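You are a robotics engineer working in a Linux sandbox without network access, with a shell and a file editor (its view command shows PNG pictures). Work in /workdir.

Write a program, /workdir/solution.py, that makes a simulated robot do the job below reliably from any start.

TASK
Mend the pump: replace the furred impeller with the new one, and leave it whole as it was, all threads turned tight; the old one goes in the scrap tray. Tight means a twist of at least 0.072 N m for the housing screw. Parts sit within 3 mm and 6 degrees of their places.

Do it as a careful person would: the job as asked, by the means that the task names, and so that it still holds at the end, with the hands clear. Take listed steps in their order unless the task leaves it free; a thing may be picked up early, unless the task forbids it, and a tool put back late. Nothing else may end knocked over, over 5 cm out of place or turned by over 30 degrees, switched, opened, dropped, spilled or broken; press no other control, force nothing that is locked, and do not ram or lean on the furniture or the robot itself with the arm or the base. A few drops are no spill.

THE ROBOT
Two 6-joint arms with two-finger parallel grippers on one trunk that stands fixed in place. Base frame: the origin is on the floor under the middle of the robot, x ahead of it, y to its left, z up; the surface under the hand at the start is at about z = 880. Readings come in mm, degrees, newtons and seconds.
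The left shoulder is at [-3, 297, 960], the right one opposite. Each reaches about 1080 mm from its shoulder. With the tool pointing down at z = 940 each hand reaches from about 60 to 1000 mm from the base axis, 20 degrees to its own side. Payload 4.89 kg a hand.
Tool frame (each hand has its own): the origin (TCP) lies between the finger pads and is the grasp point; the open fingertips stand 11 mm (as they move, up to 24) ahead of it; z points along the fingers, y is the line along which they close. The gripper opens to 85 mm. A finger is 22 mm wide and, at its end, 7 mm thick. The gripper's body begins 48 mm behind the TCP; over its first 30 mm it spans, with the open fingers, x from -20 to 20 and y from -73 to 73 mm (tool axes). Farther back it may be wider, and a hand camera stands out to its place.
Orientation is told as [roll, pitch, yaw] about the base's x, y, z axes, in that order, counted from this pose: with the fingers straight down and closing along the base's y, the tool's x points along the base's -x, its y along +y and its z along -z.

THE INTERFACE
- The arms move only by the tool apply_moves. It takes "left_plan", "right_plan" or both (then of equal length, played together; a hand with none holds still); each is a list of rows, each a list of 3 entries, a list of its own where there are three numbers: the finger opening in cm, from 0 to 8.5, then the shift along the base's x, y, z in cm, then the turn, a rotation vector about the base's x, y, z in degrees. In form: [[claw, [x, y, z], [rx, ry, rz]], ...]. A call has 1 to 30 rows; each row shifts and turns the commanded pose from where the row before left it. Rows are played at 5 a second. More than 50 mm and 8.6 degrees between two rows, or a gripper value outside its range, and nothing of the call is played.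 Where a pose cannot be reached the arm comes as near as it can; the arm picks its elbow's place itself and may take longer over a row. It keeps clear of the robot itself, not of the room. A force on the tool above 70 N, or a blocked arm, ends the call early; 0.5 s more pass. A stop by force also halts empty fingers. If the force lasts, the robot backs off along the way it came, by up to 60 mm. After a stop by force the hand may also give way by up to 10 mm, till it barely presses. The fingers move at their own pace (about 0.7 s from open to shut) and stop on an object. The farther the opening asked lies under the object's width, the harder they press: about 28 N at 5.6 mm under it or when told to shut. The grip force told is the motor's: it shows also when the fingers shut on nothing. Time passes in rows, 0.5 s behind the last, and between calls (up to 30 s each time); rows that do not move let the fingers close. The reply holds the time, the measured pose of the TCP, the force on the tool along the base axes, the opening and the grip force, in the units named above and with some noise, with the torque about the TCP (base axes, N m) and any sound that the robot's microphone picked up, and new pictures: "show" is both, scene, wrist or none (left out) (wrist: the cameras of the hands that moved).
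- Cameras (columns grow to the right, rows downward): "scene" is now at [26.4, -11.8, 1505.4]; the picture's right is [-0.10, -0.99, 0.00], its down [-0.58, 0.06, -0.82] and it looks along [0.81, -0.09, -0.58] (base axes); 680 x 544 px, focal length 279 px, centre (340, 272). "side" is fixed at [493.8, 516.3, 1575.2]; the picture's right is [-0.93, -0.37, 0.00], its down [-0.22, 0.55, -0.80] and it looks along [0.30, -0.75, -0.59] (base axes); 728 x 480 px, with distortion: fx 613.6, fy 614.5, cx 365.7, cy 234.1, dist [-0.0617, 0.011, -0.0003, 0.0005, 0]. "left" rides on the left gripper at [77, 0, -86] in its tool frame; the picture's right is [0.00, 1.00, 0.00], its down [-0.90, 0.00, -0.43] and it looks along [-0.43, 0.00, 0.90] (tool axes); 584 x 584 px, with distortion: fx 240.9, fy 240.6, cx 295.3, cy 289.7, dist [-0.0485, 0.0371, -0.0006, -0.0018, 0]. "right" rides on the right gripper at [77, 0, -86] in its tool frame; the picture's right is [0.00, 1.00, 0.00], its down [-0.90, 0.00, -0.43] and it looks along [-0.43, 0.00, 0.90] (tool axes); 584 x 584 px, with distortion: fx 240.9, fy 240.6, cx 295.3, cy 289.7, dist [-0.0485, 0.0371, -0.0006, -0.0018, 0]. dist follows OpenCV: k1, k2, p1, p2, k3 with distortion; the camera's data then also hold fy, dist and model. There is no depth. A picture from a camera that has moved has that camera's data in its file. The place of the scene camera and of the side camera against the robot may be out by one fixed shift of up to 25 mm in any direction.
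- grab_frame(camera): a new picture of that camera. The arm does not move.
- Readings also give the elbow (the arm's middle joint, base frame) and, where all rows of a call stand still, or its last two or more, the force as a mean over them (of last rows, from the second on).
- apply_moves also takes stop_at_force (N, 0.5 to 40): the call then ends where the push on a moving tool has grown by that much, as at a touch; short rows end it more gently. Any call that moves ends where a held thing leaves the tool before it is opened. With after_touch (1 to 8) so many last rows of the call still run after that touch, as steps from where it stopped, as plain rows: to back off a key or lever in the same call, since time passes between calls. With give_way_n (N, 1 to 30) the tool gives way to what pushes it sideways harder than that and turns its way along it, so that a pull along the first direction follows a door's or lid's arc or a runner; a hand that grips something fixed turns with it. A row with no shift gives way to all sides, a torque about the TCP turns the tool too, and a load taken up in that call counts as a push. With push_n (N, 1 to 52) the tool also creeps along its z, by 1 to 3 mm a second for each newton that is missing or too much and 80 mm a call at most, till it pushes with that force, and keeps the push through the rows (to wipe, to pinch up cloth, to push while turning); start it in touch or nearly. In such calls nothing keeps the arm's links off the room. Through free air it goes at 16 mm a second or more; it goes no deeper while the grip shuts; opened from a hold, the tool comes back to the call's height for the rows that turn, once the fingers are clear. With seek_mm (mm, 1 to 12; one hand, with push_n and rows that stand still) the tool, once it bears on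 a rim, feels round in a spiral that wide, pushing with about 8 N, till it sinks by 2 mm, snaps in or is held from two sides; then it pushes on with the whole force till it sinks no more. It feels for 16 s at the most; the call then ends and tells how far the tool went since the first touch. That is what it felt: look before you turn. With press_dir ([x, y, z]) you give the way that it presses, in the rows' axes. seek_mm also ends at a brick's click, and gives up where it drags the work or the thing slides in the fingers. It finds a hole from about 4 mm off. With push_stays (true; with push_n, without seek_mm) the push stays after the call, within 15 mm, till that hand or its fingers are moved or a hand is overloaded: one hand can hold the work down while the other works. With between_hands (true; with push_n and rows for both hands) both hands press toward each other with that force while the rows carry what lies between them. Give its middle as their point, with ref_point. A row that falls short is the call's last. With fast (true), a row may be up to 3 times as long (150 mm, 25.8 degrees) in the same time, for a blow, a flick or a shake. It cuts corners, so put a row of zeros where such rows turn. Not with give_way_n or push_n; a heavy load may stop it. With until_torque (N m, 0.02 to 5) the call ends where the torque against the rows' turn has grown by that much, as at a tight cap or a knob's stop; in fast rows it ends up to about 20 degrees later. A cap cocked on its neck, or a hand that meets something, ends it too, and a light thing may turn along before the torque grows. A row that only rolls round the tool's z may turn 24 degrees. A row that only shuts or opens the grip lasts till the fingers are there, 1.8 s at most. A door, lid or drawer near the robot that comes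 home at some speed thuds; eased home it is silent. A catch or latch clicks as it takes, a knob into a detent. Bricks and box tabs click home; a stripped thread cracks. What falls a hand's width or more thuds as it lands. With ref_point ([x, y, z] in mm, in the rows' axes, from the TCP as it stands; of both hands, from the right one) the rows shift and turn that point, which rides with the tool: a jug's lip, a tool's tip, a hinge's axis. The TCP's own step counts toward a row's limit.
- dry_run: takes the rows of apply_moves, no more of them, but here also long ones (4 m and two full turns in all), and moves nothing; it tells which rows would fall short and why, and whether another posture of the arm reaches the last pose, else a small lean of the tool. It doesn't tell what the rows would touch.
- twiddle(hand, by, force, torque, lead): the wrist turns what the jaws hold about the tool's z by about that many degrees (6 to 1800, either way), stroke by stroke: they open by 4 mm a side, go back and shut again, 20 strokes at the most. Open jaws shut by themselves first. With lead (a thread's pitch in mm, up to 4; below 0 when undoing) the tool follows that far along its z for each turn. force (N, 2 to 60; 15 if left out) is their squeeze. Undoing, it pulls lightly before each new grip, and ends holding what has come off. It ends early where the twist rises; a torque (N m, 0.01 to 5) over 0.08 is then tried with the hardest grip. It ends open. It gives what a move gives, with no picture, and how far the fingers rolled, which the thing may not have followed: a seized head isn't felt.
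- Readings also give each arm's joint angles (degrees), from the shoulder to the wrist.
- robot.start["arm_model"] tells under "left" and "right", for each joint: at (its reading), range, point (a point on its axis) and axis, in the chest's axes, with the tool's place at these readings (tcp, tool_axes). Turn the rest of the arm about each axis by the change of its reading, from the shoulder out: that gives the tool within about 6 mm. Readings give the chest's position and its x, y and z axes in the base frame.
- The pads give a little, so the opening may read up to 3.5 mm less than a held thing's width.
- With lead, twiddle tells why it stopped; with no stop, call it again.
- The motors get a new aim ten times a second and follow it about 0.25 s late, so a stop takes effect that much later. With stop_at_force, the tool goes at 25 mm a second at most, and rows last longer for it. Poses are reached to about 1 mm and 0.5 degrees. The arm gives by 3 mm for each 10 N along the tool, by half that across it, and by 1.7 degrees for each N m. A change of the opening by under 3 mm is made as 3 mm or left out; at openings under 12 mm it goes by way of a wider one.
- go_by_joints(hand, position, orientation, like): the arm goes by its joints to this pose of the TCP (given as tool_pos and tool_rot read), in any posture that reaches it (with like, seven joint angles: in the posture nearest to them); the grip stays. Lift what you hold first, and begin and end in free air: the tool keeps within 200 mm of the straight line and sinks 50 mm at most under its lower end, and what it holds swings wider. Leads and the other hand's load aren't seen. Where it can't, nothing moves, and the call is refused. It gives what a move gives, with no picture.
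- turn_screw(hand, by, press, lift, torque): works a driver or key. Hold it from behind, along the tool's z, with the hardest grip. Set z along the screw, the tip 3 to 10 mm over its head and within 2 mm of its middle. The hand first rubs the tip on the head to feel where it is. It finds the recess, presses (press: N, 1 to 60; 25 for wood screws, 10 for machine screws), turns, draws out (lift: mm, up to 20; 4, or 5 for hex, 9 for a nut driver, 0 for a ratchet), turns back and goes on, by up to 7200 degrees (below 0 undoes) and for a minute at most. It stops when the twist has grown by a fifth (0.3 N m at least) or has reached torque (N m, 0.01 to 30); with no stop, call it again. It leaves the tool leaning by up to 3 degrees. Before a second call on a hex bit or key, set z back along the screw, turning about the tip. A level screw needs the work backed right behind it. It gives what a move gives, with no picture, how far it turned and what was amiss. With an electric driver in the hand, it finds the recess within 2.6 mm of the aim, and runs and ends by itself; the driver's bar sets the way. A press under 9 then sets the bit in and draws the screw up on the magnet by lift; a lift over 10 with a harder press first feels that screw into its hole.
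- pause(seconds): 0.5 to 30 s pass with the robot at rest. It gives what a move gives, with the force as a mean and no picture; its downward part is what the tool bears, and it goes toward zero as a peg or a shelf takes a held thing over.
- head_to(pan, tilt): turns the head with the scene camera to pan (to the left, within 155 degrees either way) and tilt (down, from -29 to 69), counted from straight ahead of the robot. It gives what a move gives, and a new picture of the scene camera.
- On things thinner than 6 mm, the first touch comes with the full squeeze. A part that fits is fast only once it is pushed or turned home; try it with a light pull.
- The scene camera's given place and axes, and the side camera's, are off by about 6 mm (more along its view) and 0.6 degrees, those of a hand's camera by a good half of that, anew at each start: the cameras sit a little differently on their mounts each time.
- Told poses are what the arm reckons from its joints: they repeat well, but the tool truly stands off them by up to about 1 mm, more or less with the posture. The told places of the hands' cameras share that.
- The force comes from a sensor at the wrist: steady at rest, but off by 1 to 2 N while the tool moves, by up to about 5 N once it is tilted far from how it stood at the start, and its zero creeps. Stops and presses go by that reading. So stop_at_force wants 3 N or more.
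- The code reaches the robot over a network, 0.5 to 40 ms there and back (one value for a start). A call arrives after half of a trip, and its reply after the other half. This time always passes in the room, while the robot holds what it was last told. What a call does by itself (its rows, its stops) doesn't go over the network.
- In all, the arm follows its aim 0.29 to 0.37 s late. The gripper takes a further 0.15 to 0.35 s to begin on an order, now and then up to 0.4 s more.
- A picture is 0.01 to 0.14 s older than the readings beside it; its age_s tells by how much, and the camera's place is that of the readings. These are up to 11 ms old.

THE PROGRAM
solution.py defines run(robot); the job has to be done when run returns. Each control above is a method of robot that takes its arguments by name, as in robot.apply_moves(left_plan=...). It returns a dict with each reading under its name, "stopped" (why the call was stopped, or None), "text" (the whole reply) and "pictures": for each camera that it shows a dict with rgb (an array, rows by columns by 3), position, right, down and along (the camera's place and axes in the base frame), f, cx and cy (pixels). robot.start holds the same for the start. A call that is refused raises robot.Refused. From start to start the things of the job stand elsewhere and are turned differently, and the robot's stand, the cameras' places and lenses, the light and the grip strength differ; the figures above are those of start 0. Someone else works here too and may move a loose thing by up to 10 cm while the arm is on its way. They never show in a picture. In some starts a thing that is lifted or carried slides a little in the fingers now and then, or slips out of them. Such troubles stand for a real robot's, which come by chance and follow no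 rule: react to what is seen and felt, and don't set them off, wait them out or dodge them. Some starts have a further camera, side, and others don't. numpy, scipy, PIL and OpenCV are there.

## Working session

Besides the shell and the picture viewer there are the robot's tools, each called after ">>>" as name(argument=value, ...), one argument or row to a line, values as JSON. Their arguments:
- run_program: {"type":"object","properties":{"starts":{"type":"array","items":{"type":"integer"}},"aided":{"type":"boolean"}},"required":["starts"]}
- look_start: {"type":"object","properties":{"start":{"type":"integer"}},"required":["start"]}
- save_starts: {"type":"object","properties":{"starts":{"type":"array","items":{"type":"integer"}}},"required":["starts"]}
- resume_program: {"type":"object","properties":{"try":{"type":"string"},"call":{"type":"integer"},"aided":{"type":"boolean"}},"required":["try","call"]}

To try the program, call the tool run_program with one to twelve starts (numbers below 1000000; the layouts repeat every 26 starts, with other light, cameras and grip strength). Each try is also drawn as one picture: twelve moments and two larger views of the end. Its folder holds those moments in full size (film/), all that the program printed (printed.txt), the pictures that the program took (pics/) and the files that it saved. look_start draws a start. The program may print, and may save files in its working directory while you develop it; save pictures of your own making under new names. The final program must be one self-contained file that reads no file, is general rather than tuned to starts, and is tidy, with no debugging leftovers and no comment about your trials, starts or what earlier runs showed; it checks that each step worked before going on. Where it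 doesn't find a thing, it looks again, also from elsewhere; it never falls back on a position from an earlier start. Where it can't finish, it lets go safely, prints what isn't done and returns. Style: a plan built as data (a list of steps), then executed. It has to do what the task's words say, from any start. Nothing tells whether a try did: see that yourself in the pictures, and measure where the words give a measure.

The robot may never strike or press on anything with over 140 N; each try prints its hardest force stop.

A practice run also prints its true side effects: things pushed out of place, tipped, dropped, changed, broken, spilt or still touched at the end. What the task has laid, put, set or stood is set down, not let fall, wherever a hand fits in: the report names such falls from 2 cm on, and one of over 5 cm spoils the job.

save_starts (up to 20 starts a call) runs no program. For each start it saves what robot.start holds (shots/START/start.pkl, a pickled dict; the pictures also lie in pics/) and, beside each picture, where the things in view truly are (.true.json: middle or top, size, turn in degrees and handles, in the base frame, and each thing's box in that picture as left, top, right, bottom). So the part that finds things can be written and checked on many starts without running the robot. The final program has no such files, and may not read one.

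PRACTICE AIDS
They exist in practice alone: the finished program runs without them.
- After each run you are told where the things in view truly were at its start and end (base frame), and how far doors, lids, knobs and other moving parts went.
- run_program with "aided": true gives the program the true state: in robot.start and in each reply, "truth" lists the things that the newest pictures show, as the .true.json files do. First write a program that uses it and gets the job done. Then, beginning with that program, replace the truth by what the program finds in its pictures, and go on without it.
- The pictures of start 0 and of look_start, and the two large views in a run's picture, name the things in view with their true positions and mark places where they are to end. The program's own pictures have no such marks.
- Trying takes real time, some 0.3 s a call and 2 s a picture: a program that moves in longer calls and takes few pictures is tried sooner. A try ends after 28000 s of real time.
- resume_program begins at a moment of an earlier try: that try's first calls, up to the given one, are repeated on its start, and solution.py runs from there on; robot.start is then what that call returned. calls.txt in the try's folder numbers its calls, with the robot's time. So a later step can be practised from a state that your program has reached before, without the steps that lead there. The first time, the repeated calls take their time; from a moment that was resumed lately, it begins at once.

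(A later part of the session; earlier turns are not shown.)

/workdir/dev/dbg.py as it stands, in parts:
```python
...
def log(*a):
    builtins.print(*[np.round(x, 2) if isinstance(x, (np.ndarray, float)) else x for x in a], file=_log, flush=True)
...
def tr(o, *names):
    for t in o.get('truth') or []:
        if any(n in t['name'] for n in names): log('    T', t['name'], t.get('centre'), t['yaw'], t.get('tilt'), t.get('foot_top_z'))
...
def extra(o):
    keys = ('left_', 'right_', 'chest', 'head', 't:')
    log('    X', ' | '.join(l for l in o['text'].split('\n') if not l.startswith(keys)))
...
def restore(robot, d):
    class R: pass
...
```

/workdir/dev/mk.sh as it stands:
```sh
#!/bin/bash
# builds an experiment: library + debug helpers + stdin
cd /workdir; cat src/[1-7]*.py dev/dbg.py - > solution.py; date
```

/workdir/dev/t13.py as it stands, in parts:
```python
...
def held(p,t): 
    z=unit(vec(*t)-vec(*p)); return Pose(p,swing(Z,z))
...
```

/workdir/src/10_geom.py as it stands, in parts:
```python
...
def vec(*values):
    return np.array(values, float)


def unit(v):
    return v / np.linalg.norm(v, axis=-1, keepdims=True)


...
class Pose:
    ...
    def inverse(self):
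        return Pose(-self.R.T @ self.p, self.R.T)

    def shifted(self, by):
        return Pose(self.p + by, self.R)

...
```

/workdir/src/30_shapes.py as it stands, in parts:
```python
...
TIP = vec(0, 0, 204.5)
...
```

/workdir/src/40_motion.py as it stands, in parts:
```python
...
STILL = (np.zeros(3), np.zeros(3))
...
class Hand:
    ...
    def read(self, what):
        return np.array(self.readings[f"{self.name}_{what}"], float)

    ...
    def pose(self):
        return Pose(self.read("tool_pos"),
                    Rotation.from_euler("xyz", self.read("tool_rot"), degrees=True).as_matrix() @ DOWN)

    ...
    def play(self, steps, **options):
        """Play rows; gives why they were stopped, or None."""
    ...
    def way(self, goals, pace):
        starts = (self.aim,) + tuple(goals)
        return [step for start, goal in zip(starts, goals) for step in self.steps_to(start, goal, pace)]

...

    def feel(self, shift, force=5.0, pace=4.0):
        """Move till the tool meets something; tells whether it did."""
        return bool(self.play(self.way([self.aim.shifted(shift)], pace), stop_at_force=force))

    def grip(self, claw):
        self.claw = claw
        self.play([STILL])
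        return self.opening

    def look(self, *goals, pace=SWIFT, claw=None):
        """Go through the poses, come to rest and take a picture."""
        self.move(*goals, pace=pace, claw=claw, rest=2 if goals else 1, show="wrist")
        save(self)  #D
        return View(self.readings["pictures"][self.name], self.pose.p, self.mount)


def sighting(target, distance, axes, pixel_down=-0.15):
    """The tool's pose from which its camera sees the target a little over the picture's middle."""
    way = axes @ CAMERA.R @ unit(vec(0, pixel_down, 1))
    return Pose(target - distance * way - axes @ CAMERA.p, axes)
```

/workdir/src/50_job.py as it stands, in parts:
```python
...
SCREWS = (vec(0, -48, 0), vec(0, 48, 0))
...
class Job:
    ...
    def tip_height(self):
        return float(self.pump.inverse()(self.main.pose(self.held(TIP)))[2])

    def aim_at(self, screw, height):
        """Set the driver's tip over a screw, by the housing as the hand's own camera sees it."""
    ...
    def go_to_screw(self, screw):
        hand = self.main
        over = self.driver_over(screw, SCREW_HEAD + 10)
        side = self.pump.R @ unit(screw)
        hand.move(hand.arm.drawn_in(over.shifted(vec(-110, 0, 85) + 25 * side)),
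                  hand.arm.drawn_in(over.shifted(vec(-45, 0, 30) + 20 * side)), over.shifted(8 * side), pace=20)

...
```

>>> run_program(
  starts=[22,4,9,1],
  aided=true,
)

```text
start 22: the program ran to its end; ended at 735 s after 193 calls; force stops 0; side effects: drainpump driver is still touched; picture: runs/013_start22/film.png
truly, at the start (base frame, mm): new impeller middle [725.0, -50.0, 903.0], turned -90.0 degrees; strainer middle [745.0, 80.0, 981.0], turned -90.0 degrees; pump housing middle [736.0, 80.0, 998.0], turned -90.0 degrees; housing screw middle [745.0, 128.0, 957.0], turned -90.0 degrees; housing screw middle [745.0, 32.0, 957.0], turned -90.0 degrees; furred impeller middle [745.0, 80.0, 969.0], turned -90.0 degrees; drainpump scrap top [755.0, 270.0, 894.0], turned -90.0 degrees; scrap tray middle [755.0, 270.0, 904.0], turned -90.0 degrees; pump motor middle [745.0, 80.0, 934.0], turned -90.0 degrees
truly, at the end (base frame, mm): new impeller middle [725.0, -50.0, 903.0], turned -90.0 degrees; strainer middle [745.0, 80.0, 981.0], turned -90.0 degrees; pump housing middle [736.0, 80.0, 998.0], turned -90.0 degrees; housing screw middle [745.0, 128.0, 962.0], turned 123.0 degrees; housing screw middle [745.0, 32.0, 962.0], turned 28.0 degrees; furred impeller middle [745.0, 80.0, 969.0], turned -90.0 degrees; drainpump scrap top [755.0, 270.0, 894.0], turned -90.0 degrees; cross screwdriver middle [483.0, -350.0, 1197.0], turned -180.0 degrees; scrap tray middle [755.0, 270.0, 904.0], turned -90.0 degrees
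truly, parts that move: ticket printer power switch turns from 0 (shut) to 24 (open) degrees: -0 at the start, -0 to -0 on the way, -0 at the end; ticket printer lid turns from 0 (shut) to 95 (open) degrees: -0 at the start, -0 to -0 on the way, -0 at the end; ticket printer print key slides from 0 (shut) to 3 (open) mm: -0 at the start, -0 to -0 on the way, -0 at the end

start 4: the program ran to its end; ended at 981 s after 240 calls; force stops 0; side effects: drainpump driver is still touched; picture: runs/013_start4/film.png
truly, at the start (base frame, mm): new impeller middle [776.0, -239.0, 903.0], turned 108.0 degrees; pump housing middle [836.0, -120.0, 998.0], turned -90.0 degrees; housing screw middle [845.0, -72.0, 957.0], turned -90.0 degrees; housing screw middle [845.0, -168.0, 957.0], turned -90.0 degrees; drainpump scrap top [855.0, 70.0, 894.0], turned -90.0 degrees
truly, at the end (base frame, mm): new impeller middle [776.0, -239.0, 903.0], turned 108.0 degrees; pump housing middle [837.0, -120.0, 998.0], turned -90.0 degrees; housing screw middle [846.0, -71.0, 962.0], turned 96.0 degrees; drainpump scrap top [855.0, 70.0, 894.0], turned -90.0 degrees; cross screwdriver middle [484.0, 346.0, 1193.0], turned -177.0 degrees
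truly, parts that move: ticket printer power switch turns from 0 (shut) to 24 (open) degrees: -0 at the start, -0 to -0 on the way, -0 at the end; ticket printer print key slides from 0 (shut) to 3 (open) mm: -0 at the start, -0 to -0 on the way, -0 at the end; ticket printer lid turns from 0 (shut) to 95 (open) degrees: -0 at the start, -0 to -0 on the way, -0 at the end

start 9: the program ran to its end; ended at 726 s after 197 calls; force stops 0; side effects: drainpump driver is still touched; picture: runs/013_start9/film.png
truly, at the start (base frame, mm): new impeller middle [775.0, -150.0, 903.0], turned -90.0 degrees; strainer middle [795.0, -20.0, 981.0], turned -90.0 degrees; pump housing middle [786.0, -20.0, 998.0], turned -90.0 degrees; housing screw middle [795.0, 28.0, 957.0], turned -90.0 degrees; housing screw middle [795.0, -68.0, 957.0], turned -90.0 degrees; drainpump scrap top [841.0, 103.0, 894.0], turned -180.0 degrees; cross screwdriver middle [855.0, -195.0, 905.0], turned -90.0 degrees; pump motor middle [795.0, -20.0, 934.0], turned -90.0 degrees; scrap tray middle [841.0, 103.0, 904.0], turned -180.0 degrees
truly, at the end (base frame, mm): new impeller middle [775.0, -150.0, 903.0], turned -90.0 degrees; strainer middle [796.0, -20.0, 981.0], turned -90.0 degrees; pump housing middle [787.0, -20.0, 998.0], turned -90.0 degrees; housing screw middle [796.0, 28.0, 962.0], turned -161.0 degrees; housing screw middle [796.0, -68.0, 957.0], turned -89.0 degrees; drainpump scrap top [841.0, 103.0, 894.0], turned -180.0 degrees; cross screwdriver middle [484.0, 346.0, 1192.0], turned -177.0 degrees
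truly, parts that move: ticket printer power switch turns from 0 (shut) to 24 (open) degrees: -0 at the start, -0 to -0 on the way, -0 at the end; ticket printer print key slides from 0 (shut) to 3 (open) mm: -0 at the start, -0 to -0 on the way, -0 at the end; ticket printer lid turns from 0 (shut) to 95 (open) degrees: -0 at the start, -0 to -0 on the way, -0 at the end

start 1: the program ran to its end; ended at 1090 s after 243 calls; force stops 0; side effects: drainpump driver is still touched; picture: runs/013_start1/film.png
truly, at the start (base frame, mm): new impeller middle [710.0, -114.0, 901.0], turned -84.0 degrees; strainer middle [795.0, 30.0, 981.0], turned -90.0 degrees; pump housing middle [786.0, 30.0, 998.0], turned -90.0 degrees; housing screw middle [795.0, 78.0, 957.0], turned -90.0 degrees; housing screw middle [795.0, -18.0, 957.0], turned -90.0 degrees; drainpump scrap top [805.0, 220.0, 894.0], turned -90.0 degrees; scrap tray middle [805.0, 220.0, 904.0], turned -90.0 degrees; pump motor middle [795.0, 30.0, 934.0], turned -90.0 degrees
truly, at the end (base frame, mm): new impeller middle [710.0, -114.0, 901.0], turned -84.0 degrees; strainer middle [796.0, 29.0, 981.0], turned -90.0 degrees; pump housing middle [787.0, 29.0, 998.0], turned -90.0 degrees; housing screw middle [796.0, 77.0, 960.0], turned 13.0 degrees; housing screw middle [796.0, -19.0, 957.0], turned -90.0 degrees; drainpump scrap top [805.0, 220.0, 894.0], turned -90.0 degrees; cross screwdriver middle [484.0, -350.0, 1199.0], turned 179.0 degrees; scrap tray middle [805.0, 220.0, 904.0], turned -90.0 degrees
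truly, parts that move: ticket printer power switch turns from 0 (shut) to 24 (open) degrees: -0 at the start, -0 to -0 on the way, -0 at the end; ticket printer print key slides from 0 (shut) to 3 (open) mm: -0 at the start, -0 to -0 on the way, -0 at the end; ticket printer lid turns from 0 (shut) to 95 (open) degrees: -0 at the start, -0 to -0 on the way, -0 at the end
```

```bash
cd /workdir; for s in 22 4; do echo == $s; grep -v "pic \|^  0\|^ -0" runs/013_start$s/log.txt | cut -c1-210; done
```

```text
== 22
calib right [ 0.12 -0.64  5.15  0.16 -0.15 -0.12  0.07  0.59 -0.11  0.02 -0.05  0.05
calib left [-4.27 -0.69  3.02 -0.06 -0.03  0.1  -0.18 -0.95 -0.01 -0.02 -0.05 -0.03
driver [ 0.66  0.23 -1.19] [-0.05 -0.36  0.  ] [ -0.64   0.41 203.31] 0.7
 t 36.4 right [805.4, -79.2, 915.7] [0.2, -3.0, 89.5] F [0.3, 0.2, 0.0] T [-0.04, 0.03, 0.03] op 52.4 0.1 J 53.2 -75.2 
picked t 37.9 right [805.5, -79.2, 915.7] [0.2, -3.0, 89.5] F [0.8, -0.4, 0.1] T [0.06, 0.09, 0.02] op 27.2 20.7 J 53.2 -75.2 
giving t 43.0 right [650.0, -9.9, 1118.4] [0.0, -45.1, 90.1] F [1.4, -0.4, -1.2] T [0.11, 0.13, 0.12] op 27.2 20.7 J 83.4 -76.3 
driver [ 0.04  2.61 -0.14] [ 0.58  0.21 -0.  ] [  0.81   0.55 204.35] 0.62
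held right [-86.59   0.6   10.46] [117.89  -0.71  13.04]
there t 55.7 left [650.4, 31.4, 1143.2] [-44.2, -0.1, 0.5] F [1.7, -1.7, 0.4] T [0.22, 0.16, -0.15] op 54.5 0.1 J 81.7 12.0 
shut t 57.7 left [650.4, 31.7, 1143.3] [-44.3, -0.2, 0.5] F [1.5, 0.3, 0.7] T [0.19, 0.13, -0.13] op 29.3 21.0 J 81.8 11.9 
 t 57.7 right [650.2, -10.1, 1118.6] [0.0, -45.0, 90.1] F [0.8, -1.5, -0.8] T [0.16, 0.08, 0.02] op 27.2 21.0 J 83.3 -76.4 
alone t 59.2 left [650.4, 31.3, 1143.2] [-44.4, -0.2, 0.5] F [1.4, -1.4, 0.4] T [0.2, 0.11, -0.13] op 29.3 20.8 J 81.9 11.9 
driver [ 0.27 -0.93  0.43] [-0.13 -0.13 -0.  ] [-1.8000e-01 -4.7000e-01  2.0493e+02] 0.84
held left [  0.31  -0.06 -39.51] [ 9.6000e-01 -9.0000e-02  1.6499e+02]
DUMP held t 67.1
pump [-0.25  0.08  0.  ] -0.05 0.84
aimed t 79.4 left [745.8, 127.4, 1140.4] [-0.1, -0.4, -0.2] F [-0.1, 0.0, -1.2] T [-0.02, -0.02, -0.01] op 29.3 21.3 J 43.4 12.6 
   miss [ 1.02 -0.81  0.52]
head 7.82
driven t 140.3 left [745.3, 127.2, 1134.0] [0.1, -0.8, 121.8] F [-0.2, 0.1, -1.5] T [-0.02, -0.04, -0.01] op 29.3 20.8 J 42.9 134.7 
    X turned: -472.0
   tip [-0.54  0.41 13.13]
    T housing screw [745.0, 128.0, 958.0] 137.0 0 [950.0, 966.0]
    T housing screw [745.0, 32.0, 957.0] -90.0 0 [949.0, 965.0]
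pump [ 0.09 -0.01  0.  ] 0.12 0.82
aimed t 156.7 left [745.8, 127.8, 1139.8] [0.1, 0.0, 0.1] F [-0.3, 0.0, -1.2] T [0.0, -0.05, 0.01] op 29.3 21.1 J 42.6 12.9 
   miss [-0.07  0.17 -0.07]
head 9.02
driven t 214.2 left [744.1, 127.8, 1135.2] [0.0, -0.6, 117.2] F [-0.2, -0.2, -1.4] T [0.02, -0.02, 0.0] op 29.3 20.7 J 43.4 130.1 
    X turned: -372.0
   tip [-1.08  0.7  14.32]
    T housing screw [745.0, 128.0, 959.0] -49.0 0 [951.0, 967.0]
    T housing screw [745.0, 32.0, 957.0] -90.0 0 [949.0, 965.0]
pump [-0.27  0.11  0.  ] 0.3 0.8
aimed t 232.6 left [744.1, 127.9, 1140.4] [0.1, -0.3, 0.3] F [-0.2, 0.3, -1.2] T [-0.06, -0.04, -0.01] op 29.3 20.7 J 43.5 13.2 
   miss [-0.49  0.17  0.52]
head 10.22
driven t 285.5 left [745.3, 127.3, 1137.5] [0.0, -0.8, 115.5] F [-0.2, 0.1, -1.0] T [-0.03, -0.03, 0.0] op 29.3 20.7 J 42.3 128.5 
    X turned: -826.0
   tip [ 0.32  0.62 16.63]
    T housing screw [745.0, 128.0, 961.0] 41.0 0 [953.0, 969.0]
    T housing screw [745.0, 32.0, 957.0] -90.0 0 [949.0, 965.0]
pump [ 0.44 -0.41  0.  ] 0.04 0.84
aimed t 304.0 left [747.1, 126.0, 1139.9] [0.2, 0.3, 0.4] F [-0.4, 0.1, -0.9] T [-0.04, -0.06, 0.01] op 29.3 20.6 J 41.5 13.3 
   miss [ 0.12 -1.05  0.03]
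head 12.03
driven t 358.4 left [744.7, 127.5, 1136.8] [0.0, -0.9, 115.4] F [0.0, 0.7, -0.9] T [-0.13, 0.01, 0.0] op 29.3 20.8 J 42.6 128.4 it comes no further out
    X turned: -826.0 | stopped: it comes no further out
   tip [-1.07  1.49 15.93]
    T housing screw [745.0, 127.0, 962.0] 122.0 0 [954.0, 970.0]
    T housing screw [745.0, 32.0, 957.0] -90.0 0 [949.0, 965.0]
pump [-0.23  0.14  0.  ] 0.24 0.86
aimed t 376.9 left [746.8, 128.4, 1139.7] [-0.2, 0.2, 0.0] F [-0.1, 0.7, -0.8] T [-0.14, -0.02, 0.0] op 29.3 20.8 J 42.3 12.5 
   miss [ 0.5   0.08 -0.17]
head 12.33
DUMP one t 385.7
pump [ 0.13 -0.09  0.  ] 0.18 0.88
aimed t 398.3 left [746.4, 32.5, 1139.6] [0.0, 0.0, -0.1] F [-0.2, 1.0, -1.0] T [-0.18, -0.02, 0.02] op 29.3 20.9 J 25.1 19.5 
   miss [ 0.2   0.84 -0.27]
head 7.52
driven t 461.4 left [744.2, 32.1, 1133.3] [0.1, -0.4, 114.7] F [0.6, 0.7, -0.8] T [-0.13, 0.1, 0.01] op 29.3 20.8 J 27.1 134.5 
    X turned: -111.0
   tip [-1.3   0.63 12.42]
    T housing screw [745.0, 128.0, 962.0] 123.0 0 [954.0, 970.0]
    T housing screw [745.0, 32.0, 958.0] -57.0 0 [950.0, 966.0]
pump [0.   0.23 0.  ] 0.18 0.87
aimed t 479.9 left [745.0, 31.6, 1140.6] [0.0, -0.2, -0.1] F [0.8, 0.4, -0.7] T [-0.07, 0.13, 0.01] op 29.3 21.0 J 25.9 19.7 
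   miss [-0.63 -0.28  0.72]
head 8.32
driven t 536.6 left [744.9, 32.1, 1135.6] [0.2, -0.5, 103.7] F [-0.1, 0.1, -1.1] T [-0.05, -0.01, 0.0] op 29.3 20.9 J 25.8 123.6 
    X turned: -826.0
   tip [-0.92  0.66 14.72]
    T housing screw [745.0, 128.0, 962.0] 123.0 0 [954.0, 970.0]
    T housing screw [745.0, 32.0, 960.0] 29.0 0 [952.0, 968.0]
pump [ 0.07 -0.16  0.  ] 0.14 0.88
aimed t 554.1 left [746.0, 31.8, 1140.1] [0.1, -0.1, 0.1] F [0.6, 1.0, -1.0] T [-0.17, 0.08, 0.01] op 29.3 20.4 J 25.3 19.8 
   miss [0.05 0.36 0.22]
head 9.82
driven t 614.4 left [744.4, 31.4, 1136.4] [-0.1, -0.8, 103.5] F [0.7, 0.5, -1.7] T [-0.09, 0.11, 0.0] op 29.3 21.1 J 25.8 123.5 
    X turned: -826.0
   tip [-0.81  1.16 15.53]
    T housing screw [745.0, 128.0, 962.0] 123.0 0 [954.0, 970.0]
    T housing screw [745.0, 32.0, 961.0] 119.0 0 [953.0, 969.0]
pump [-0.12  0.06  0.  ] 0.16 0.89
aimed t 631.9 left [745.6, 32.5, 1139.3] [-0.3, -0.1, -0.3] F [0.8, 0.4, -0.8] T [-0.07, 0.11, 0.01] op 29.3 21.0 J 26.3 19.3 
   miss [-0.25 -0.15 -0.57]
head 11.43
driven t 680.8 left [745.4, 32.3, 1136.1] [0.2, -0.8, 108.0] F [0.1, 0.4, -1.1] T [-0.09, 0.04, 0.01] op 29.3 20.9 J 24.6 127.9 it comes no further out
    X turned: -644.0 | stopped: it comes no further out
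   tip [-0.64  1.73 15.23]
    T housing screw [745.0, 128.0, 962.0] 123.0 0 [954.0, 970.0]
    T housing screw [745.0, 32.0, 962.0] 28.0 0 [954.0, 970.0]
pump [0.11 0.21 0.  ] 0.1 0.88
aimed t 698.7 left [746.2, 32.7, 1140.5] [0.0, -0.2, -0.2] F [0.3, 0.6, -1.3] T [-0.13, 0.06, 0.02] op 29.3 21.0 J 25.6 19.5 
   miss [0.57 0.7  0.62]
head 11.62
DUMP two t 707.7
giving t 709.5 left [651.4, 31.5, 1143.4] [-44.6, 0.2, -0.1] F [1.7, -0.9, -0.6] T [0.12, 0.16, -0.15] op 29.3 20.6 J 81.1 11.0 
driver [ 0.35  0.26 -1.14] [-0.06 -0.4  -0.  ] [ -1.09   0.49 203.35] 0.74
held left [ -0.05  -0.33 -40.65] [  2.05  -0.58 163.84]
there t 721.9 right [650.0, -4.6, 1114.8] [1.1, -45.1, 88.6] F [0.4, 0.1, -0.4] T [0.03, 0.05, 0.04] op 54.5 0.0 J 83.5 -74.6 
shut t 723.8 right [650.1, -4.6, 1114.8] [1.1, -45.1, 88.6] F [0.7, 0.2, -0.3] T [-0.07, 0.04, 0.09] op 27.2 21.3 J 83.5 -74.6 
 t 723.8 left [651.2, 31.6, 1143.3] [-44.6, 0.3, -0.1] F [2.0, -0.9, -0.8] T [0.17, 0.22, -0.18] op 29.3 21.0 J 81.1 11.0 
alone t 725.2 right [650.1, -4.6, 1114.6] [1.1, -45.1, 88.6] F [0.7, 0.3, -0.1] T [-0.03, 0.08, 0.06] op 27.2 20.9 J 83.5 -74.6 
driver [ 0.13  0.53 -0.47] [ 0.33 -0.11  0.  ] [ -0.26  -0.65 204.02] 0.59
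held right [-8.701e+01  1.000e-02  4.320e+00] [ 1.1748e+02 -2.0000e-02  6.2900e+00]
DUMP free t 735.2
== 4
calib left [-4.16 -0.52 -1.16  0.11 -0.03 -0.19  0.41  0.44 -0.94 -0.    0.02  0.06
calib right [ 0.61 -1.89 -0.53  0.04 -0.01 -0.21 -0.63 -0.49  0.16  0.02 -0.    0.02
driver [0.42 0.19 0.11] [-0.03 -0.51 -0.  ] [ -1.41   0.31 204.6 ] 0.74
 t 37.5 right [904.7, -236.1, 916.0] [0.1, -2.8, 90.0] F [0.5, 0.4, 0.2] T [-0.07, 0.06, 0.03] op 52.3 0.1 J 35.7 -87.5 
picked t 39.7 right [904.6, -236.1, 916.1] [0.1, -2.8, 90.0] F [0.1, 0.8, 0.6] T [-0.11, 0.04, 0.01] op 33.5 43.1 J 35.7 -87.5 
giving t 46.6 right [694.0, -10.4, 1116.7] [59.7, 0.0, 0.0] F [0.2, 1.3, 2.0] T [-0.41, 0.01, 0.01] op 33.1 42.6 J 83.1 11.6 
driver [-0.46  1.09  0.38] [-0.22  0.35  0.  ] [  0.8    1.88 204.88] 0.58
held right [-42.11  -0.26  10.71] [162.39   0.    11.23]
there t 58.3 left [650.2, 4.2, 1114.0] [-60.4, 0.0, 0.0] F [2.3, 0.3, 2.2] T [0.17, 0.1, -0.31] op 54.2 0.1 J 91.2 13.6 
shut t 60.5 left [650.2, 4.3, 1113.9] [-60.4, 0.1, 0.0] F [1.9, 0.1, 1.7] T [0.12, 0.1, -0.13] op 27.3 42.7 J 91.2 13.5 
 t 60.5 right [694.1, -10.6, 1116.5] [59.7, 0.0, 0.1] F [0.7, 2.1, 2.4] T [-0.49, 0.03, -0.09] op 33.1 43.1 J 83.1 11.4 
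alone t 62.0 left [650.2, 4.2, 1113.8] [-60.4, 0.0, 0.0] F [2.3, 0.4, 2.6] T [0.21, 0.11, -0.3] op 27.3 42.4 J 91.3 13.6 
driver [-0.18  0.56 -0.57] [ 0.4 -0.   0. ] [-2.0000e-01 -8.7000e-01  2.0393e+02] 0.66
held left [-86.56  -0.81   6.45] [117.93   0.57   5.54]
giving t 72.3 left [650.7, 4.9, 1114.1] [0.0, -44.9, -90.1] F [1.4, 0.0, 0.7] T [0.02, 0.11, -0.16] op 27.3 42.7 J 83.4 -75.7 
driver [-0.09  0.5  -0.06] [ 0.29 -0.14 -0.  ] [ -0.6   -0.52 204.44] 0.6
held left [-86.62  -1.29   6.62] [117.86   0.71   4.76]
there t 85.3 right [649.7, -32.1, 1142.4] [45.6, -0.5, -0.4] F [0.7, 0.9, 2.6] T [-0.34, 0.11, 0.07] op 53.8 0.0 J 82.9 11.5 
shut t 86.9 right [649.7, -32.1, 1142.4] [45.7, -0.2, -0.4] F [0.5, 0.7, 2.9] T [-0.06, 0.19, -0.01] op 33.1 42.8 J 82.7 11.5 
 t 86.9 left [650.7, 4.9, 1113.9] [0.0, -44.9, -90.1] F [1.6, 0.6, 1.0] T [-0.24, 0.03, -0.12] op 27.3 42.6 J 83.4 -75.7 
alone t 88.4 right [649.8, -32.0, 1142.1] [45.6, -0.2, -0.4] F [0.8, 0.9, 2.3] T [-0.34, 0.11, 0.07] op 33.1 43.2 J 82.8 11.5 
driver [-0.91 -1.46  0.6 ] [-0.58  0.54  0.  ] [  1.     0.61 205.08] 0.65
held right [ -0.6    1.33 -39.98] [ -0.51  -1.29 164.5 ]
DUMP held t 96.6
pump [-0.12 -0.07  0.  ] 0.21 0.94
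aimed t 110.3 right [826.6, -78.9, 1138.0] [2.9, -6.4, -0.1] F [0.0, -0.1, -1.5] T [0.02, -0.01, 0.01] op 33.1 42.7 J 16.4 14.5 
   miss [0.75 0.43 0.51]
head 8.42
driven t 172.3 right [826.4, -78.5, 1131.7] [-4.9, 4.3, 149.9] F [-0.5, -0.2, -1.5] T [0.04, -0.08, -0.01] op 33.1 43.4 J 17.4 -135.4 
    X turned: -471.0
   tip [-0.4   1.19 13.12]
    T housing screw [845.0, -72.0, 958.0] 100.0 0 [950.0, 966.0]
pump [0.39 0.15 0.  ] 0.07 0.93
aimed t 194.5 right [828.0, -78.1, 1137.4] [2.6, -5.8, -0.6] F [-0.1, 0.1, -1.5] T [-0.01, -0.01, -0.01] op 33.1 42.8 J 12.1 15.1 
   miss [-0.01  0.08 -0.31]
head 8.9
driven t 248.2 right [826.9, -79.5, 1132.6] [-5.2, 4.1, 149.8] F [-0.8, 0.1, -0.7] T [0.0, -0.11, 0.01] op 33.1 43.1 J 17.4 -135.4 
    X turned: -471.0
   tip [-0.47  1.05 14.06]
    T housing screw [846.0, -72.0, 959.0] -81.0 0 [951.0, 967.0]
pump [ 0.28 -0.03  0.  ] 0.0 0.92
aimed t 270.5 right [827.0, -79.4, 1137.5] [3.0, -6.4, -0.1] F [-0.2, 0.0, -1.0] T [0.01, -0.05, -0.01] op 33.1 43.2 J 16.8 14.4 
   miss [0.32 0.1  0.02]
head 10.31
driven t 330.3 right [827.0, -79.1, 1133.4] [-5.5, 3.7, 145.1] F [-0.2, -0.2, -2.0] T [0.05, -0.05, -0.01] op 33.1 42.3 J 16.9 -130.7 
    X turned: -371.0
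   tip [-0.52  1.34 14.87]
    T housing screw [846.0, -72.0, 961.0] 94.0 0 [953.0, 969.0]
pump [-0.11  0.07  0.  ] 0.17 0.92
aimed t 352.1 right [827.2, -78.5, 1138.6] [2.6, -6.0, -0.2] F [-0.2, 0.1, -1.1] T [0.0, -0.03, 0.0] op 33.1 42.3 J 13.0 14.6 
   miss [-0.36 -0.25  0.95]
head 11.1
driven t 414.6 right [827.8, -79.5, 1134.4] [-5.4, 3.5, 145.5] F [-0.6, -0.3, -1.3] T [0.03, -0.1, 0.01] op 33.1 42.6 J 14.8 -131.2 
    X turned: -371.0
   tip [-0.16  1.09 15.81]
    T housing screw [846.0, -72.0, 962.0] -86.0 0 [954.0, 970.0]
pump [0.35 0.27 0.  ] -0.07 0.93
aimed t 436.6 right [826.3, -79.6, 1137.5] [3.0, -6.6, 0.3] F [0.0, -0.1, -1.1] T [0.03, -0.02, 0.02] op 33.1 43.0 J 18.1 14.0 
   miss [-0.17 -0.3   0.09]
head 12.21
driven t 491.5 right [827.0, -78.5, 1134.1] [-4.9, 4.6, 153.9] F [-0.3, -0.3, -1.2] T [0.04, -0.05, 0.02] op 33.1 42.7 J 16.2 -139.5 it comes no further out
    X turned: -441.0 | stopped: it comes no further out
   tip [-0.74  1.59 15.58]
    T housing screw [846.0, -72.0, 962.0] 103.0 0 [954.0, 970.0]
pump [ 0.17 -0.06  0.  ] 0.03 0.94
aimed t 514.0 right [826.7, -78.1, 1137.5] [2.7, -6.4, -0.1] F [-0.3, 0.3, -1.4] T [-0.03, -0.05, 0.02] op 33.1 42.5 J 16.3 14.6 
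   miss [-0.37  0.27 -0.01]
head 12.28
DUMP one t 523.8
pump [-0.14  0.12  0.  ] 0.02 0.9
aimed t 536.8 right [838.4, -170.1, 1138.3] [1.0, -2.6, 0.0] F [-0.3, 0.3, -1.1] T [-0.04, -0.05, 0.03] op 32.8 42.7 J 15.6 8.1 
   miss [ 0.56 -0.7  -0.22]
head 6.13
driven t 610.9 right [839.1, -171.6, 1129.0] [-2.4, 1.2, 148.6] F [0.1, -0.3, -1.6] T [0.07, 0.0, 0.01] op 32.8 42.8 J 19.1 -140.7 
    X turned: -339.0
   tip [0.05 1.67 9.51]
    T housing screw [846.0, -72.0, 962.0] 96.0 0 [954.0, 970.0]
    T housing screw [846.0, -168.0, 958.0] 4.0 0 [950.0, 966.0]
pump [-0.06 -0.05  0.  ] -0.18 0.91
aimed t 633.0 right [837.0, -168.9, 1139.2] [0.8, -2.8, 0.0] F [0.6, -0.2, -1.1] T [0.06, 0.07, 0.01] op 32.8 42.9 J 16.6 8.4 
   miss [-0.04 -0.02  0.7 ]
head 5.22
driven t 686.5 right [838.9, -171.0, 1129.6] [-2.2, 1.8, 146.4] F [0.2, -0.5, -1.1] T [0.09, 0.03, 0.02] op 32.8 42.8 J 19.9 -138.2 
    X turned: -481.0
   tip [ 1.39  0.63 10.12]
    T housing screw [846.0, -72.0, 962.0] 96.0 0 [954.0, 970.0]
    T housing screw [846.0, -168.0, 959.0] -175.0 0 [951.0, 967.0]
pump [0.43 0.22 0.  ] 0.0 0.94
aimed t 707.9 right [837.4, -168.0, 1138.7] [0.6, -2.8, 0.4] F [1.0, -0.2, -0.8] T [0.06, 0.13, 0.03] op 32.8 42.6 J 16.2 8.0 
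   miss [-0.22  0.15  0.2 ]
head 6.42
driven t 767.0 right [837.6, -170.4, 1131.0] [-2.4, 1.7, 141.4] F [1.0, -0.3, -1.4] T [0.06, 0.14, 0.02] op 32.8 42.6 J 20.2 -133.2 
    X turned: -381.0
   tip [-0.05  0.92 11.54]
    T housing screw [846.0, -71.0, 962.0] 96.0 0 [954.0, 970.0]
    T housing screw [846.0, -168.0, 960.0] -4.0 0 [952.0, 968.0]
pump [-0.04 -0.09  0.  ] 0.02 0.95
aimed t 788.2 right [837.8, -169.5, 1138.8] [0.8, -2.5, -0.1] F [0.9, -1.0, -1.5] T [0.16, 0.11, 0.03] op 32.8 43.3 J 14.9 8.3 
   miss [-0.65 -0.76  0.26]
head 6.86
driven t 845.9 right [838.7, -170.0, 1131.8] [-2.3, 1.5, 141.4] F [0.9, -0.2, -1.2] T [0.05, 0.12, 0.02] op 32.8 43.2 J 18.6 -133.2 
    X turned: -381.0
   tip [ 0.45  1.55 12.31]
    T housing screw [846.0, -71.0, 962.0] 96.0 0 [954.0, 970.0]
    T housing screw [846.0, -168.0, 962.0] 176.0 0 [954.0, 970.0]
pump [0.03 0.09 0.  ] 0.03 0.93
aimed t 867.1 right [837.9, -170.1, 1138.6] [1.1, -2.7, 0.2] F [0.9, -0.5, -1.2] T [0.11, 0.11, 0.03] op 32.8 43.3 J 16.5 8.0 
   miss [-0.03 -0.55  0.1 ]
head 7.82
driven t 921.6 right [838.6, -171.0, 1131.9] [-2.3, 1.6, 146.3] F [0.3, -0.4, -0.9] T [0.08, 0.05, 0.02] op 32.8 43.1 J 18.8 -138.2 it comes no further out
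    X turned: -481.0 | stopped: it comes no further out
   tip [ 0.19  0.96 12.42]
    T housing screw [846.0, -71.0, 962.0] 96.0 0 [954.0, 970.0]
    T housing screw [846.0, -168.0, 962.0] 2.0 0 [954.0, 970.0]
pump [-0.2  -0.18  0.  ] 0.23 0.93
aimed t 943.1 right [839.5, -169.1, 1139.2] [0.5, -2.4, 0.4] F [0.8, -0.1, -0.6] T [0.02, 0.12, 0.03] op 32.8 43.0 J 12.4 8.0 
   miss [ 0.75 -1.06  0.64]
head 8.34
DUMP two t 952.9
giving t 955.0 right [648.6, -32.2, 1142.5] [44.8, -0.2, 0.2] F [1.0, 0.6, 0.9] T [-0.21, 0.12, 0.13] op 32.8 43.3 J 82.1 10.9 
driver [ 0.42 -0.32 -4.23] [-0.18 -0.35  0.  ] [ -0.82   0.31 200.27] 0.65
held right [ -1.09   1.18 -44.21] [  0.17  -0.68 160.27]
there t 967.8 left [649.4, 1.8, 1116.9] [-0.7, -45.8, -89.0] F [2.0, 0.7, 1.4] T [0.04, 0.15, -0.21] op 53.8 0.1 J 83.7 -74.4 
shut t 969.2 left [649.4, 1.8, 1117.0] [-0.7, -45.8, -89.0] F [1.0, 0.8, 1.5] T [0.04, 0.14, -0.2] op 27.3 42.8 J 83.8 -74.4 
 t 969.2 right [648.8, -32.3, 1142.6] [44.8, -0.2, 0.2] F [2.6, 0.8, 1.0] T [-0.29, 0.19, 0.2] op 32.8 42.5 J 82.1 10.9 
alone t 970.8 left [649.5, 1.7, 1116.7] [-0.7, -45.8, -89.0] F [2.1, 0.8, 1.3] T [0.04, 0.16, -0.23] op 27.3 42.7 J 83.8 -74.4 
driver [-0.12  0.31  0.5 ] [-0.13  0.57 -0.  ] [  1.91   0.77 204.99] 0.54
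held left [-85.99  -1.     5.66] [118.5    0.87   7.35]
DUMP free t 981.1
```

```bash
cd /workdir; for s in 9 1; do echo == $s; grep "^head\|X turned\|T housing\|^held\|^driver\|DUMP\|   tip" runs/013_start$s/log.txt | cut -c1-130; done
```

```text
== 9
driver [ 0.87  0.17 -0.23] [-0.05 -0.37  0.  ] [ -0.44   0.35 204.27] 0.72
driver [-1.06  0.76 -0.11] [-0.22  0.39 -0.  ] [  0.34   1.55 204.38] 0.57
held right [-41.45   0.29  11.12] [163.04  -1.48  10.15]
driver [ 0.48  0.22 -0.28] [ 0.23 -0.13  0.  ] [  0.    -0.6  204.21] 0.65
held left [-86.48  -0.46   5.54] [118.02   0.41   6.13]
driver [-1.28  0.97  0.2 ] [ 0.31  0.69 -0.  ] [ 1.2000e+00 -1.3000e-01  2.0468e+02] 0.6
held left [-86.28  -1.94   4.91] [118.19   1.11   7.11]
driver [-0.43 -1.69  0.09] [-0.74  0.17 -0.  ] [1.8000e-01 9.6000e-01 2.0457e+02] 0.68
held right [ -1.87   1.24 -40.28] [-1.4000e-01 -3.0000e-01  1.6421e+02]
DUMP held t 94.0
head 8.09
    X turned: -483.0
   tip [-0.15  1.2  13.1 ]
    T housing screw [795.0, 28.0, 958.0] 111.0 0 [950.0, 966.0]
    T housing screw [795.0, -68.0, 957.0] -90.0 0 [949.0, 965.0]
head 10.13
    X turned: -482.0
   tip [-1.04  0.39 15.03]
    T housing screw [796.0, 28.0, 959.0] -70.0 0 [951.0, 967.0]
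    T housing screw [795.0, -68.0, 957.0] -90.0 0 [949.0, 965.0]
head 10.64
    X turned: -382.0
   tip [-1.06  0.45 16.66]
    T housing screw [796.0, 28.0, 961.0] 104.0 0 [953.0, 969.0]
    T housing screw [796.0, -68.0, 957.0] -90.0 0 [949.0, 965.0]
head 11.79
    X turned: -480.0
   tip [-1.95  0.8  16.81]
    T housing screw [796.0, 28.0, 962.0] -72.0 0 [954.0, 970.0]
    T housing screw [796.0, -68.0, 957.0] -90.0 0 [949.0, 965.0]
head 12.94
    X turned: 0.0 | stopped: the bit has found no recess
   tip [ 2.61  0.38 12.88]
    T housing screw [796.0, 28.0, 962.0] 10.0 0 [954.0, 970.0]
    T housing screw [796.0, -68.0, 957.0] -90.0 0 [949.0, 965.0]
head 12.81
    X turned: -483.0 | stopped: it comes no further out
   tip [-3.19  0.85 16.08]
    T housing screw [796.0, 28.0, 962.0] -161.0 0 [954.0, 970.0]
    T housing screw [796.0, -68.0, 957.0] -90.0 0 [949.0, 965.0]
head 15.1
DUMP one t 602.0
head 9.66
    X turned: -525.0 | stopped: it comes no further out
   tip [-10.3    4.76  10.46]
    T housing screw [796.0, 28.0, 962.0] -161.0 0 [954.0, 970.0]
    T housing screw [796.0, -68.0, 957.0] -89.0 0 [949.0, 965.0]
head 9.69
DUMP two t 698.6
driver [-0.05 -0.95 -0.28] [-1.1  -0.16  0.  ] [ -0.63   2.97 204.18] 0.67
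held right [ -2.68   1.75 -40.55] [  2.74  -1.22 163.86]
driver [0.87 0.73 0.63] [0.13 0.15 0.  ] [  1.42   0.27 205.13] 0.54
held left [-85.44  -0.78   6.74] [119.06   0.66   6.3 ]
DUMP free t 726.4
== 1
driver [ 0.96 -0.01 -0.11] [ 0.01 -0.51  0.  ] [-8.7000e-01 -4.0000e-02  2.0439e+02] 0.77
driver [-0.33  0.89 -0.01] [ 0.19  0.02 -0.  ] [ -0.24   0.21 204.49] 0.59
held right [-8.623e+01 -6.000e-02  1.263e+01] [ 1.1827e+02 -1.0000e-02  1.3700e+01]
driver [-0.39  0.38  0.51] [ 0.06  0.11 -0.  ] [-1.0000e-02  1.8000e-01  2.0501e+02] 0.82
held left [  0.63  -0.58 -38.84] [  0.55  -0.39 165.66]
DUMP held t 66.5
head 6.83
    X turned: -373.0
   tip [-0.08  1.18 11.81]
    T housing screw [795.0, 78.0, 958.0] 130.0 0 [950.0, 966.0]
    T housing screw [795.0, -18.0, 957.0] -90.0 0 [949.0, 965.0]
head 8.23
    X turned: -917.0
   tip [-0.27  1.96 13.5 ]
    T housing screw [795.0, 78.0, 960.0] -50.0 0 [952.0, 968.0]
    T housing screw [795.0, -18.0, 957.0] -90.0 0 [949.0, 965.0]
head 11.9
    X turned: -71.0
   tip [-7.22 -0.11  8.98]
    T housing screw [795.0, 78.0, 960.0] 14.0 0 [952.0, 968.0]
    T housing screw [795.0, -18.0, 957.0] -90.0 0 [949.0, 965.0]
head 4.8
    X turned: 0.0 | stopped: the bit has found no recess
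   tip [-2.62 -7.07  4.38]
    T housing screw [796.0, 78.0, 960.0] 13.0 0 [952.0, 968.0]
    T housing screw [795.0, -18.0, 957.0] -90.0 0 [949.0, 965.0]
head 5.3
    X turned: 0.0 | stopped: the bit has found no recess
   tip [-1.38  0.01  4.1 ]
    T housing screw [796.0, 78.0, 960.0] 13.0 0 [952.0, 968.0]
    T housing screw [796.0, -18.0, 957.0] -90.0 0 [949.0, 965.0]
head 5.71
    X turned: 0.0 | stopped: the bit has found no recess
   tip [-3.58 -2.61  4.1 ]
    T housing screw [796.0, 78.0, 960.0] 13.0 0 [952.0, 968.0]
    T housing screw [796.0, -18.0, 957.0] -90.0 0 [949.0, 965.0]
head 5.51
DUMP one t 573.5
head 5.95
    X turned: 0.0 | stopped: the bit has found no recess
   tip [-0.81 -5.42  6.34]
    T housing screw [796.0, 77.0, 960.0] 13.0 0 [952.0, 968.0]
    T housing screw [796.0, -19.0, 957.0] -90.0 0 [949.0, 965.0]
head 5.71
    X turned: 0.0 | stopped: the bit has found no recess
   tip [-14.31 -12.41   5.58]
    T housing screw [796.0, 77.0, 960.0] 13.0 0 [952.0, 968.0]
    T housing screw [796.0, -19.0, 957.0] -90.0 0 [949.0, 965.0]
head 4.84
    X turned: 0.0 | stopped: the bit has found no recess
   tip [ -5.6  -11.67   6.16]
    T housing screw [796.0, 77.0, 960.0] 13.0 0 [952.0, 968.0]
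    T housing screw [796.0, -19.0, 957.0] -90.0 0 [949.0, 965.0]
head 4.93
    X turned: 0.0 | stopped: the bit has found no recess
   tip [ -9.01 -12.57   6.32]
    T housing screw [796.0, 77.0, 960.0] 13.0 0 [952.0, 968.0]
    T housing screw [796.0, -19.0, 957.0] -90.0 0 [949.0, 965.0]
head 6.07
    X turned: 0.0 | stopped: the bit has found no recess
   tip [ -4.81 -11.37   6.17]
    T housing screw [796.0, 77.0, 960.0] 13.0 0 [952.0, 968.0]
    T housing screw [796.0, -19.0, 957.0] -90.0 0 [949.0, 965.0]
head 4.78
    X turned: 0.0 | stopped: the bit has found no recess
   tip [-13.1 -11.6   5.2]
    T housing screw [796.0, 77.0, 960.0] 13.0 0 [952.0, 968.0]
    T housing screw [796.0, -19.0, 957.0] -90.0 0 [949.0, 965.0]
head 4.85
DUMP two t 1062.2
driver [ 0.17 -0.02 -1.14] [ 0.12 -2.95  0.  ] [-10.35  -0.46 203.09] 0.43
held left [  0.46  -0.56 -39.98] [1.0900e+01 9.0000e-02 1.6426e+02]
driver [ 2.57  0.39 -0.98] [-0.11 -1.62  0.  ] [ -3.21   0.77 203.44] 0.65
held right [-86.98  -2.07   5.53] [117.45   3.1    5.55]
DUMP free t 1090.4
```

```bash
cd /workdir; python3 - <<'E'
p='src/40_motion.py'; s=open(p).read()
a=s.index("    def feel("); b=s.index("    def grip(")
s=s[:a]+'''    def feel(self, shift, force=5.0, pace=4.0):
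        """Move till the tool meets something; tells whether it did."""
        start = self.aim
        if not self.play(self.way([start.shifted(shift)], pace), stop_at_force=force):
            return False
        self.aim = start.shifted(unit(shift) * ((self.pose.p - start.p) @ unit(shift)))
        return True

    def about(self, point, steps, **options):
        """Play rows that shift and turn a point that is fixed in the tool's frame."""
        goal = self.aim(point) + sum(shift for shift, _ in steps)
        stopped = self.play(steps, ref_point=[float(v) for v in self.aim.R @ point], **options)
        if not stopped:
            self.aim = self.aim.shifted(goal - self.aim(point))
        return stopped

    def rolls(self, angle, most=23.5):
        """Rows that roll the tool about its z axis."""
        count = max(1, math.ceil(abs(angle) / most))
        return [(np.zeros(3), self.aim.R[:, 2] * angle / count)] * count

'''+s[b:]
open(p,'w').write(s)
E
grep -n "" runs/013_start22/calls.txt | awk '{ if ($2>706 && $2<711) print }'; for s in 1 9 4; do grep "DUMP held" runs/013_start$s/log.txt; done;  awk '$2>66 && $2<67.5' runs/013_start1/calls.txt; awk '$2>93.5 && $2<94.5' runs/013_start9/calls.txt; awk '$2>96 && $2<97' runs/013_start4/calls.txt; awk '$2>735' runs/013_start22/calls.txt
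cat > /tmp/r.py <<'E'
def run(robot):
    job = restore(robot, STATE); h = job.main; o = job.helper
    tip = job.held(TIP); screw = SCREWS[0]
    def T(tag):
        log(tag, 't', h.readings['t'], 'tip', job.pump.inverse()(h.pose(tip)) - screw, 'cmd', job.pump.inverse()(h.aim(tip)) - screw, 'F', h.force, 'Tz', float(h.read('wrist_torque') @ h.pose.R[:, 2]), 'op', h.opening, 'J7', h.read('joint angles')[6], h.readings['stopped'] or '', h.readings.get('sound', ''), h.readings.get('sounds', ''))
    def scene(): tr(robot.grab_frame(camera='scene'), 'housing screw')
    def shift(v): return [(v, np.zeros(3))]
    def centre(z):
        miss = job.pump(screw + Z * z) - h.pose(tip)
        return miss
    def to_j7(a): return h.rolls((a - h.read('joint angles')[6]) * -h.side)
    job.go_to_screw(screw); job.aim_at(screw, 19)
    h.about(tip, to_j7(140 * h.side) + [STILL] * 2); T('back')
    seat = 14 - 2.7
    for k in range(10):
        m = centre(seat + 5.5); h.about(tip, shift(m) + [STILL] * 2); T('hover')
        m = centre(seat - 2.7)
        h.about(tip, shift(m * vec(1, 1, 0)) + shift(m * Z / 2) * 2 + [STILL] * 2); T('down')
        if seat > 7.6:
            h.about(tip, h.rolls(280) + [STILL]); T('TURNED')
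        else:
            for j in range(28):
                h.about(tip, h.rolls(10) + [STILL] * 2); T('  step'); extra(h.readings)
                if abs(h.read('wrist_torque') @ h.pose.R[:, 2]) > 0.5: scene(); return
        scene()
        seat = job.tip_height()
        h.about(tip, shift(Z * 4.3) * 2 + [STILL] + to_j7(140 * h.side) + [STILL] * 2); T('back')
E
(echo "STATE = $(cat runs/013_start22/two.txt)"; cat /tmp/r.py) | dev/mk.sh
```

```text
177:177 707.7 s apply_moves
178:178 709.5 s apply_moves
DUMP held t 66.5
DUMP held t 94.0
DUMP held t 96.6
30 66.5 s apply_moves
46 94.0 s apply_moves
46 96.6 s apply_moves
193 735.2 s apply_moves
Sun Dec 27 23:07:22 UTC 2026
```

>>> resume_program(
  try="013_start22",
  call=177,
  aided=true,
)

```text
start 22: the program ran to its end; ended at 913 s after 143 calls; force stops 0; side effects: drainpump driver is still touched; picture: runs/014_start22/film.png
truly, at the start (base frame, mm): new impeller middle [725.0, -50.0, 903.0], turned -90.0 degrees; strainer middle [745.0, 80.0, 981.0], turned -90.0 degrees; pump housing middle [736.0, 80.0, 998.0], turned -90.0 degrees; housing screw middle [745.0, 128.0, 957.0], turned -90.0 degrees; housing screw middle [745.0, 32.0, 957.0], turned -90.0 degrees; furred impeller middle [745.0, 80.0, 969.0], turned -90.0 degrees; drainpump scrap top [755.0, 270.0, 894.0], turned -90.0 degrees; scrap tray middle [755.0, 270.0, 904.0], turned -90.0 degrees; pump motor middle [745.0, 80.0, 934.0], turned -90.0 degrees
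truly, at the end (base frame, mm): new impeller middle [725.0, -50.0, 903.0], turned -90.0 degrees; strainer middle [745.0, 80.0, 981.0], turned -90.0 degrees; pump housing middle [736.0, 80.0, 998.0], turned -90.0 degrees; housing screw middle [745.0, 128.0, 962.0], turned 123.0 degrees; housing screw middle [745.0, 32.0, 957.0], turned -44.0 degrees; furred impeller middle [745.0, 80.0, 969.0], turned -90.0 degrees; drainpump scrap top [755.0, 270.0, 894.0], turned -90.0 degrees; cross screwdriver middle [748.0, 29.0, 1064.0], turned -57.0 degrees; pump motor middle [745.0, 80.0, 934.0], turned -90.0 degrees; drain pump job board middle [755.0, 80.0, 893.0], turned -90.0 degrees; drain pump leaflet middle [1012.0, 150.0, 1013.0], turned -91.0 degrees; scrap tray middle [755.0, 270.0, 904.0], turned -90.0 degrees; washed stamp middle [900.0, -260.0, 915.0], turned -90.0 degrees; ticket printer power switch middle [1054.0, -200.0, 944.0], turned to -0.0 degrees (shut 0.0, open 24.0); ticket printer print key middle [1095.0, -198.0, 992.0], slid to -0.0 (shut 0.0, open 3.0)
truly, parts that move: ticket printer power switch turns from 0 (shut) to 24 (open) degrees: -0 at the start, -0 to -0 on the way, -0 at the end; ticket printer lid turns from 0 (shut) to 95 (open) degrees: -0 at the start, -0 to -0 on the way, -0 at the end; ticket printer print key slides from 0 (shut) to 3 (open) mm: -0 at the start, -0 to -0 on the way, -0 at the end
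```

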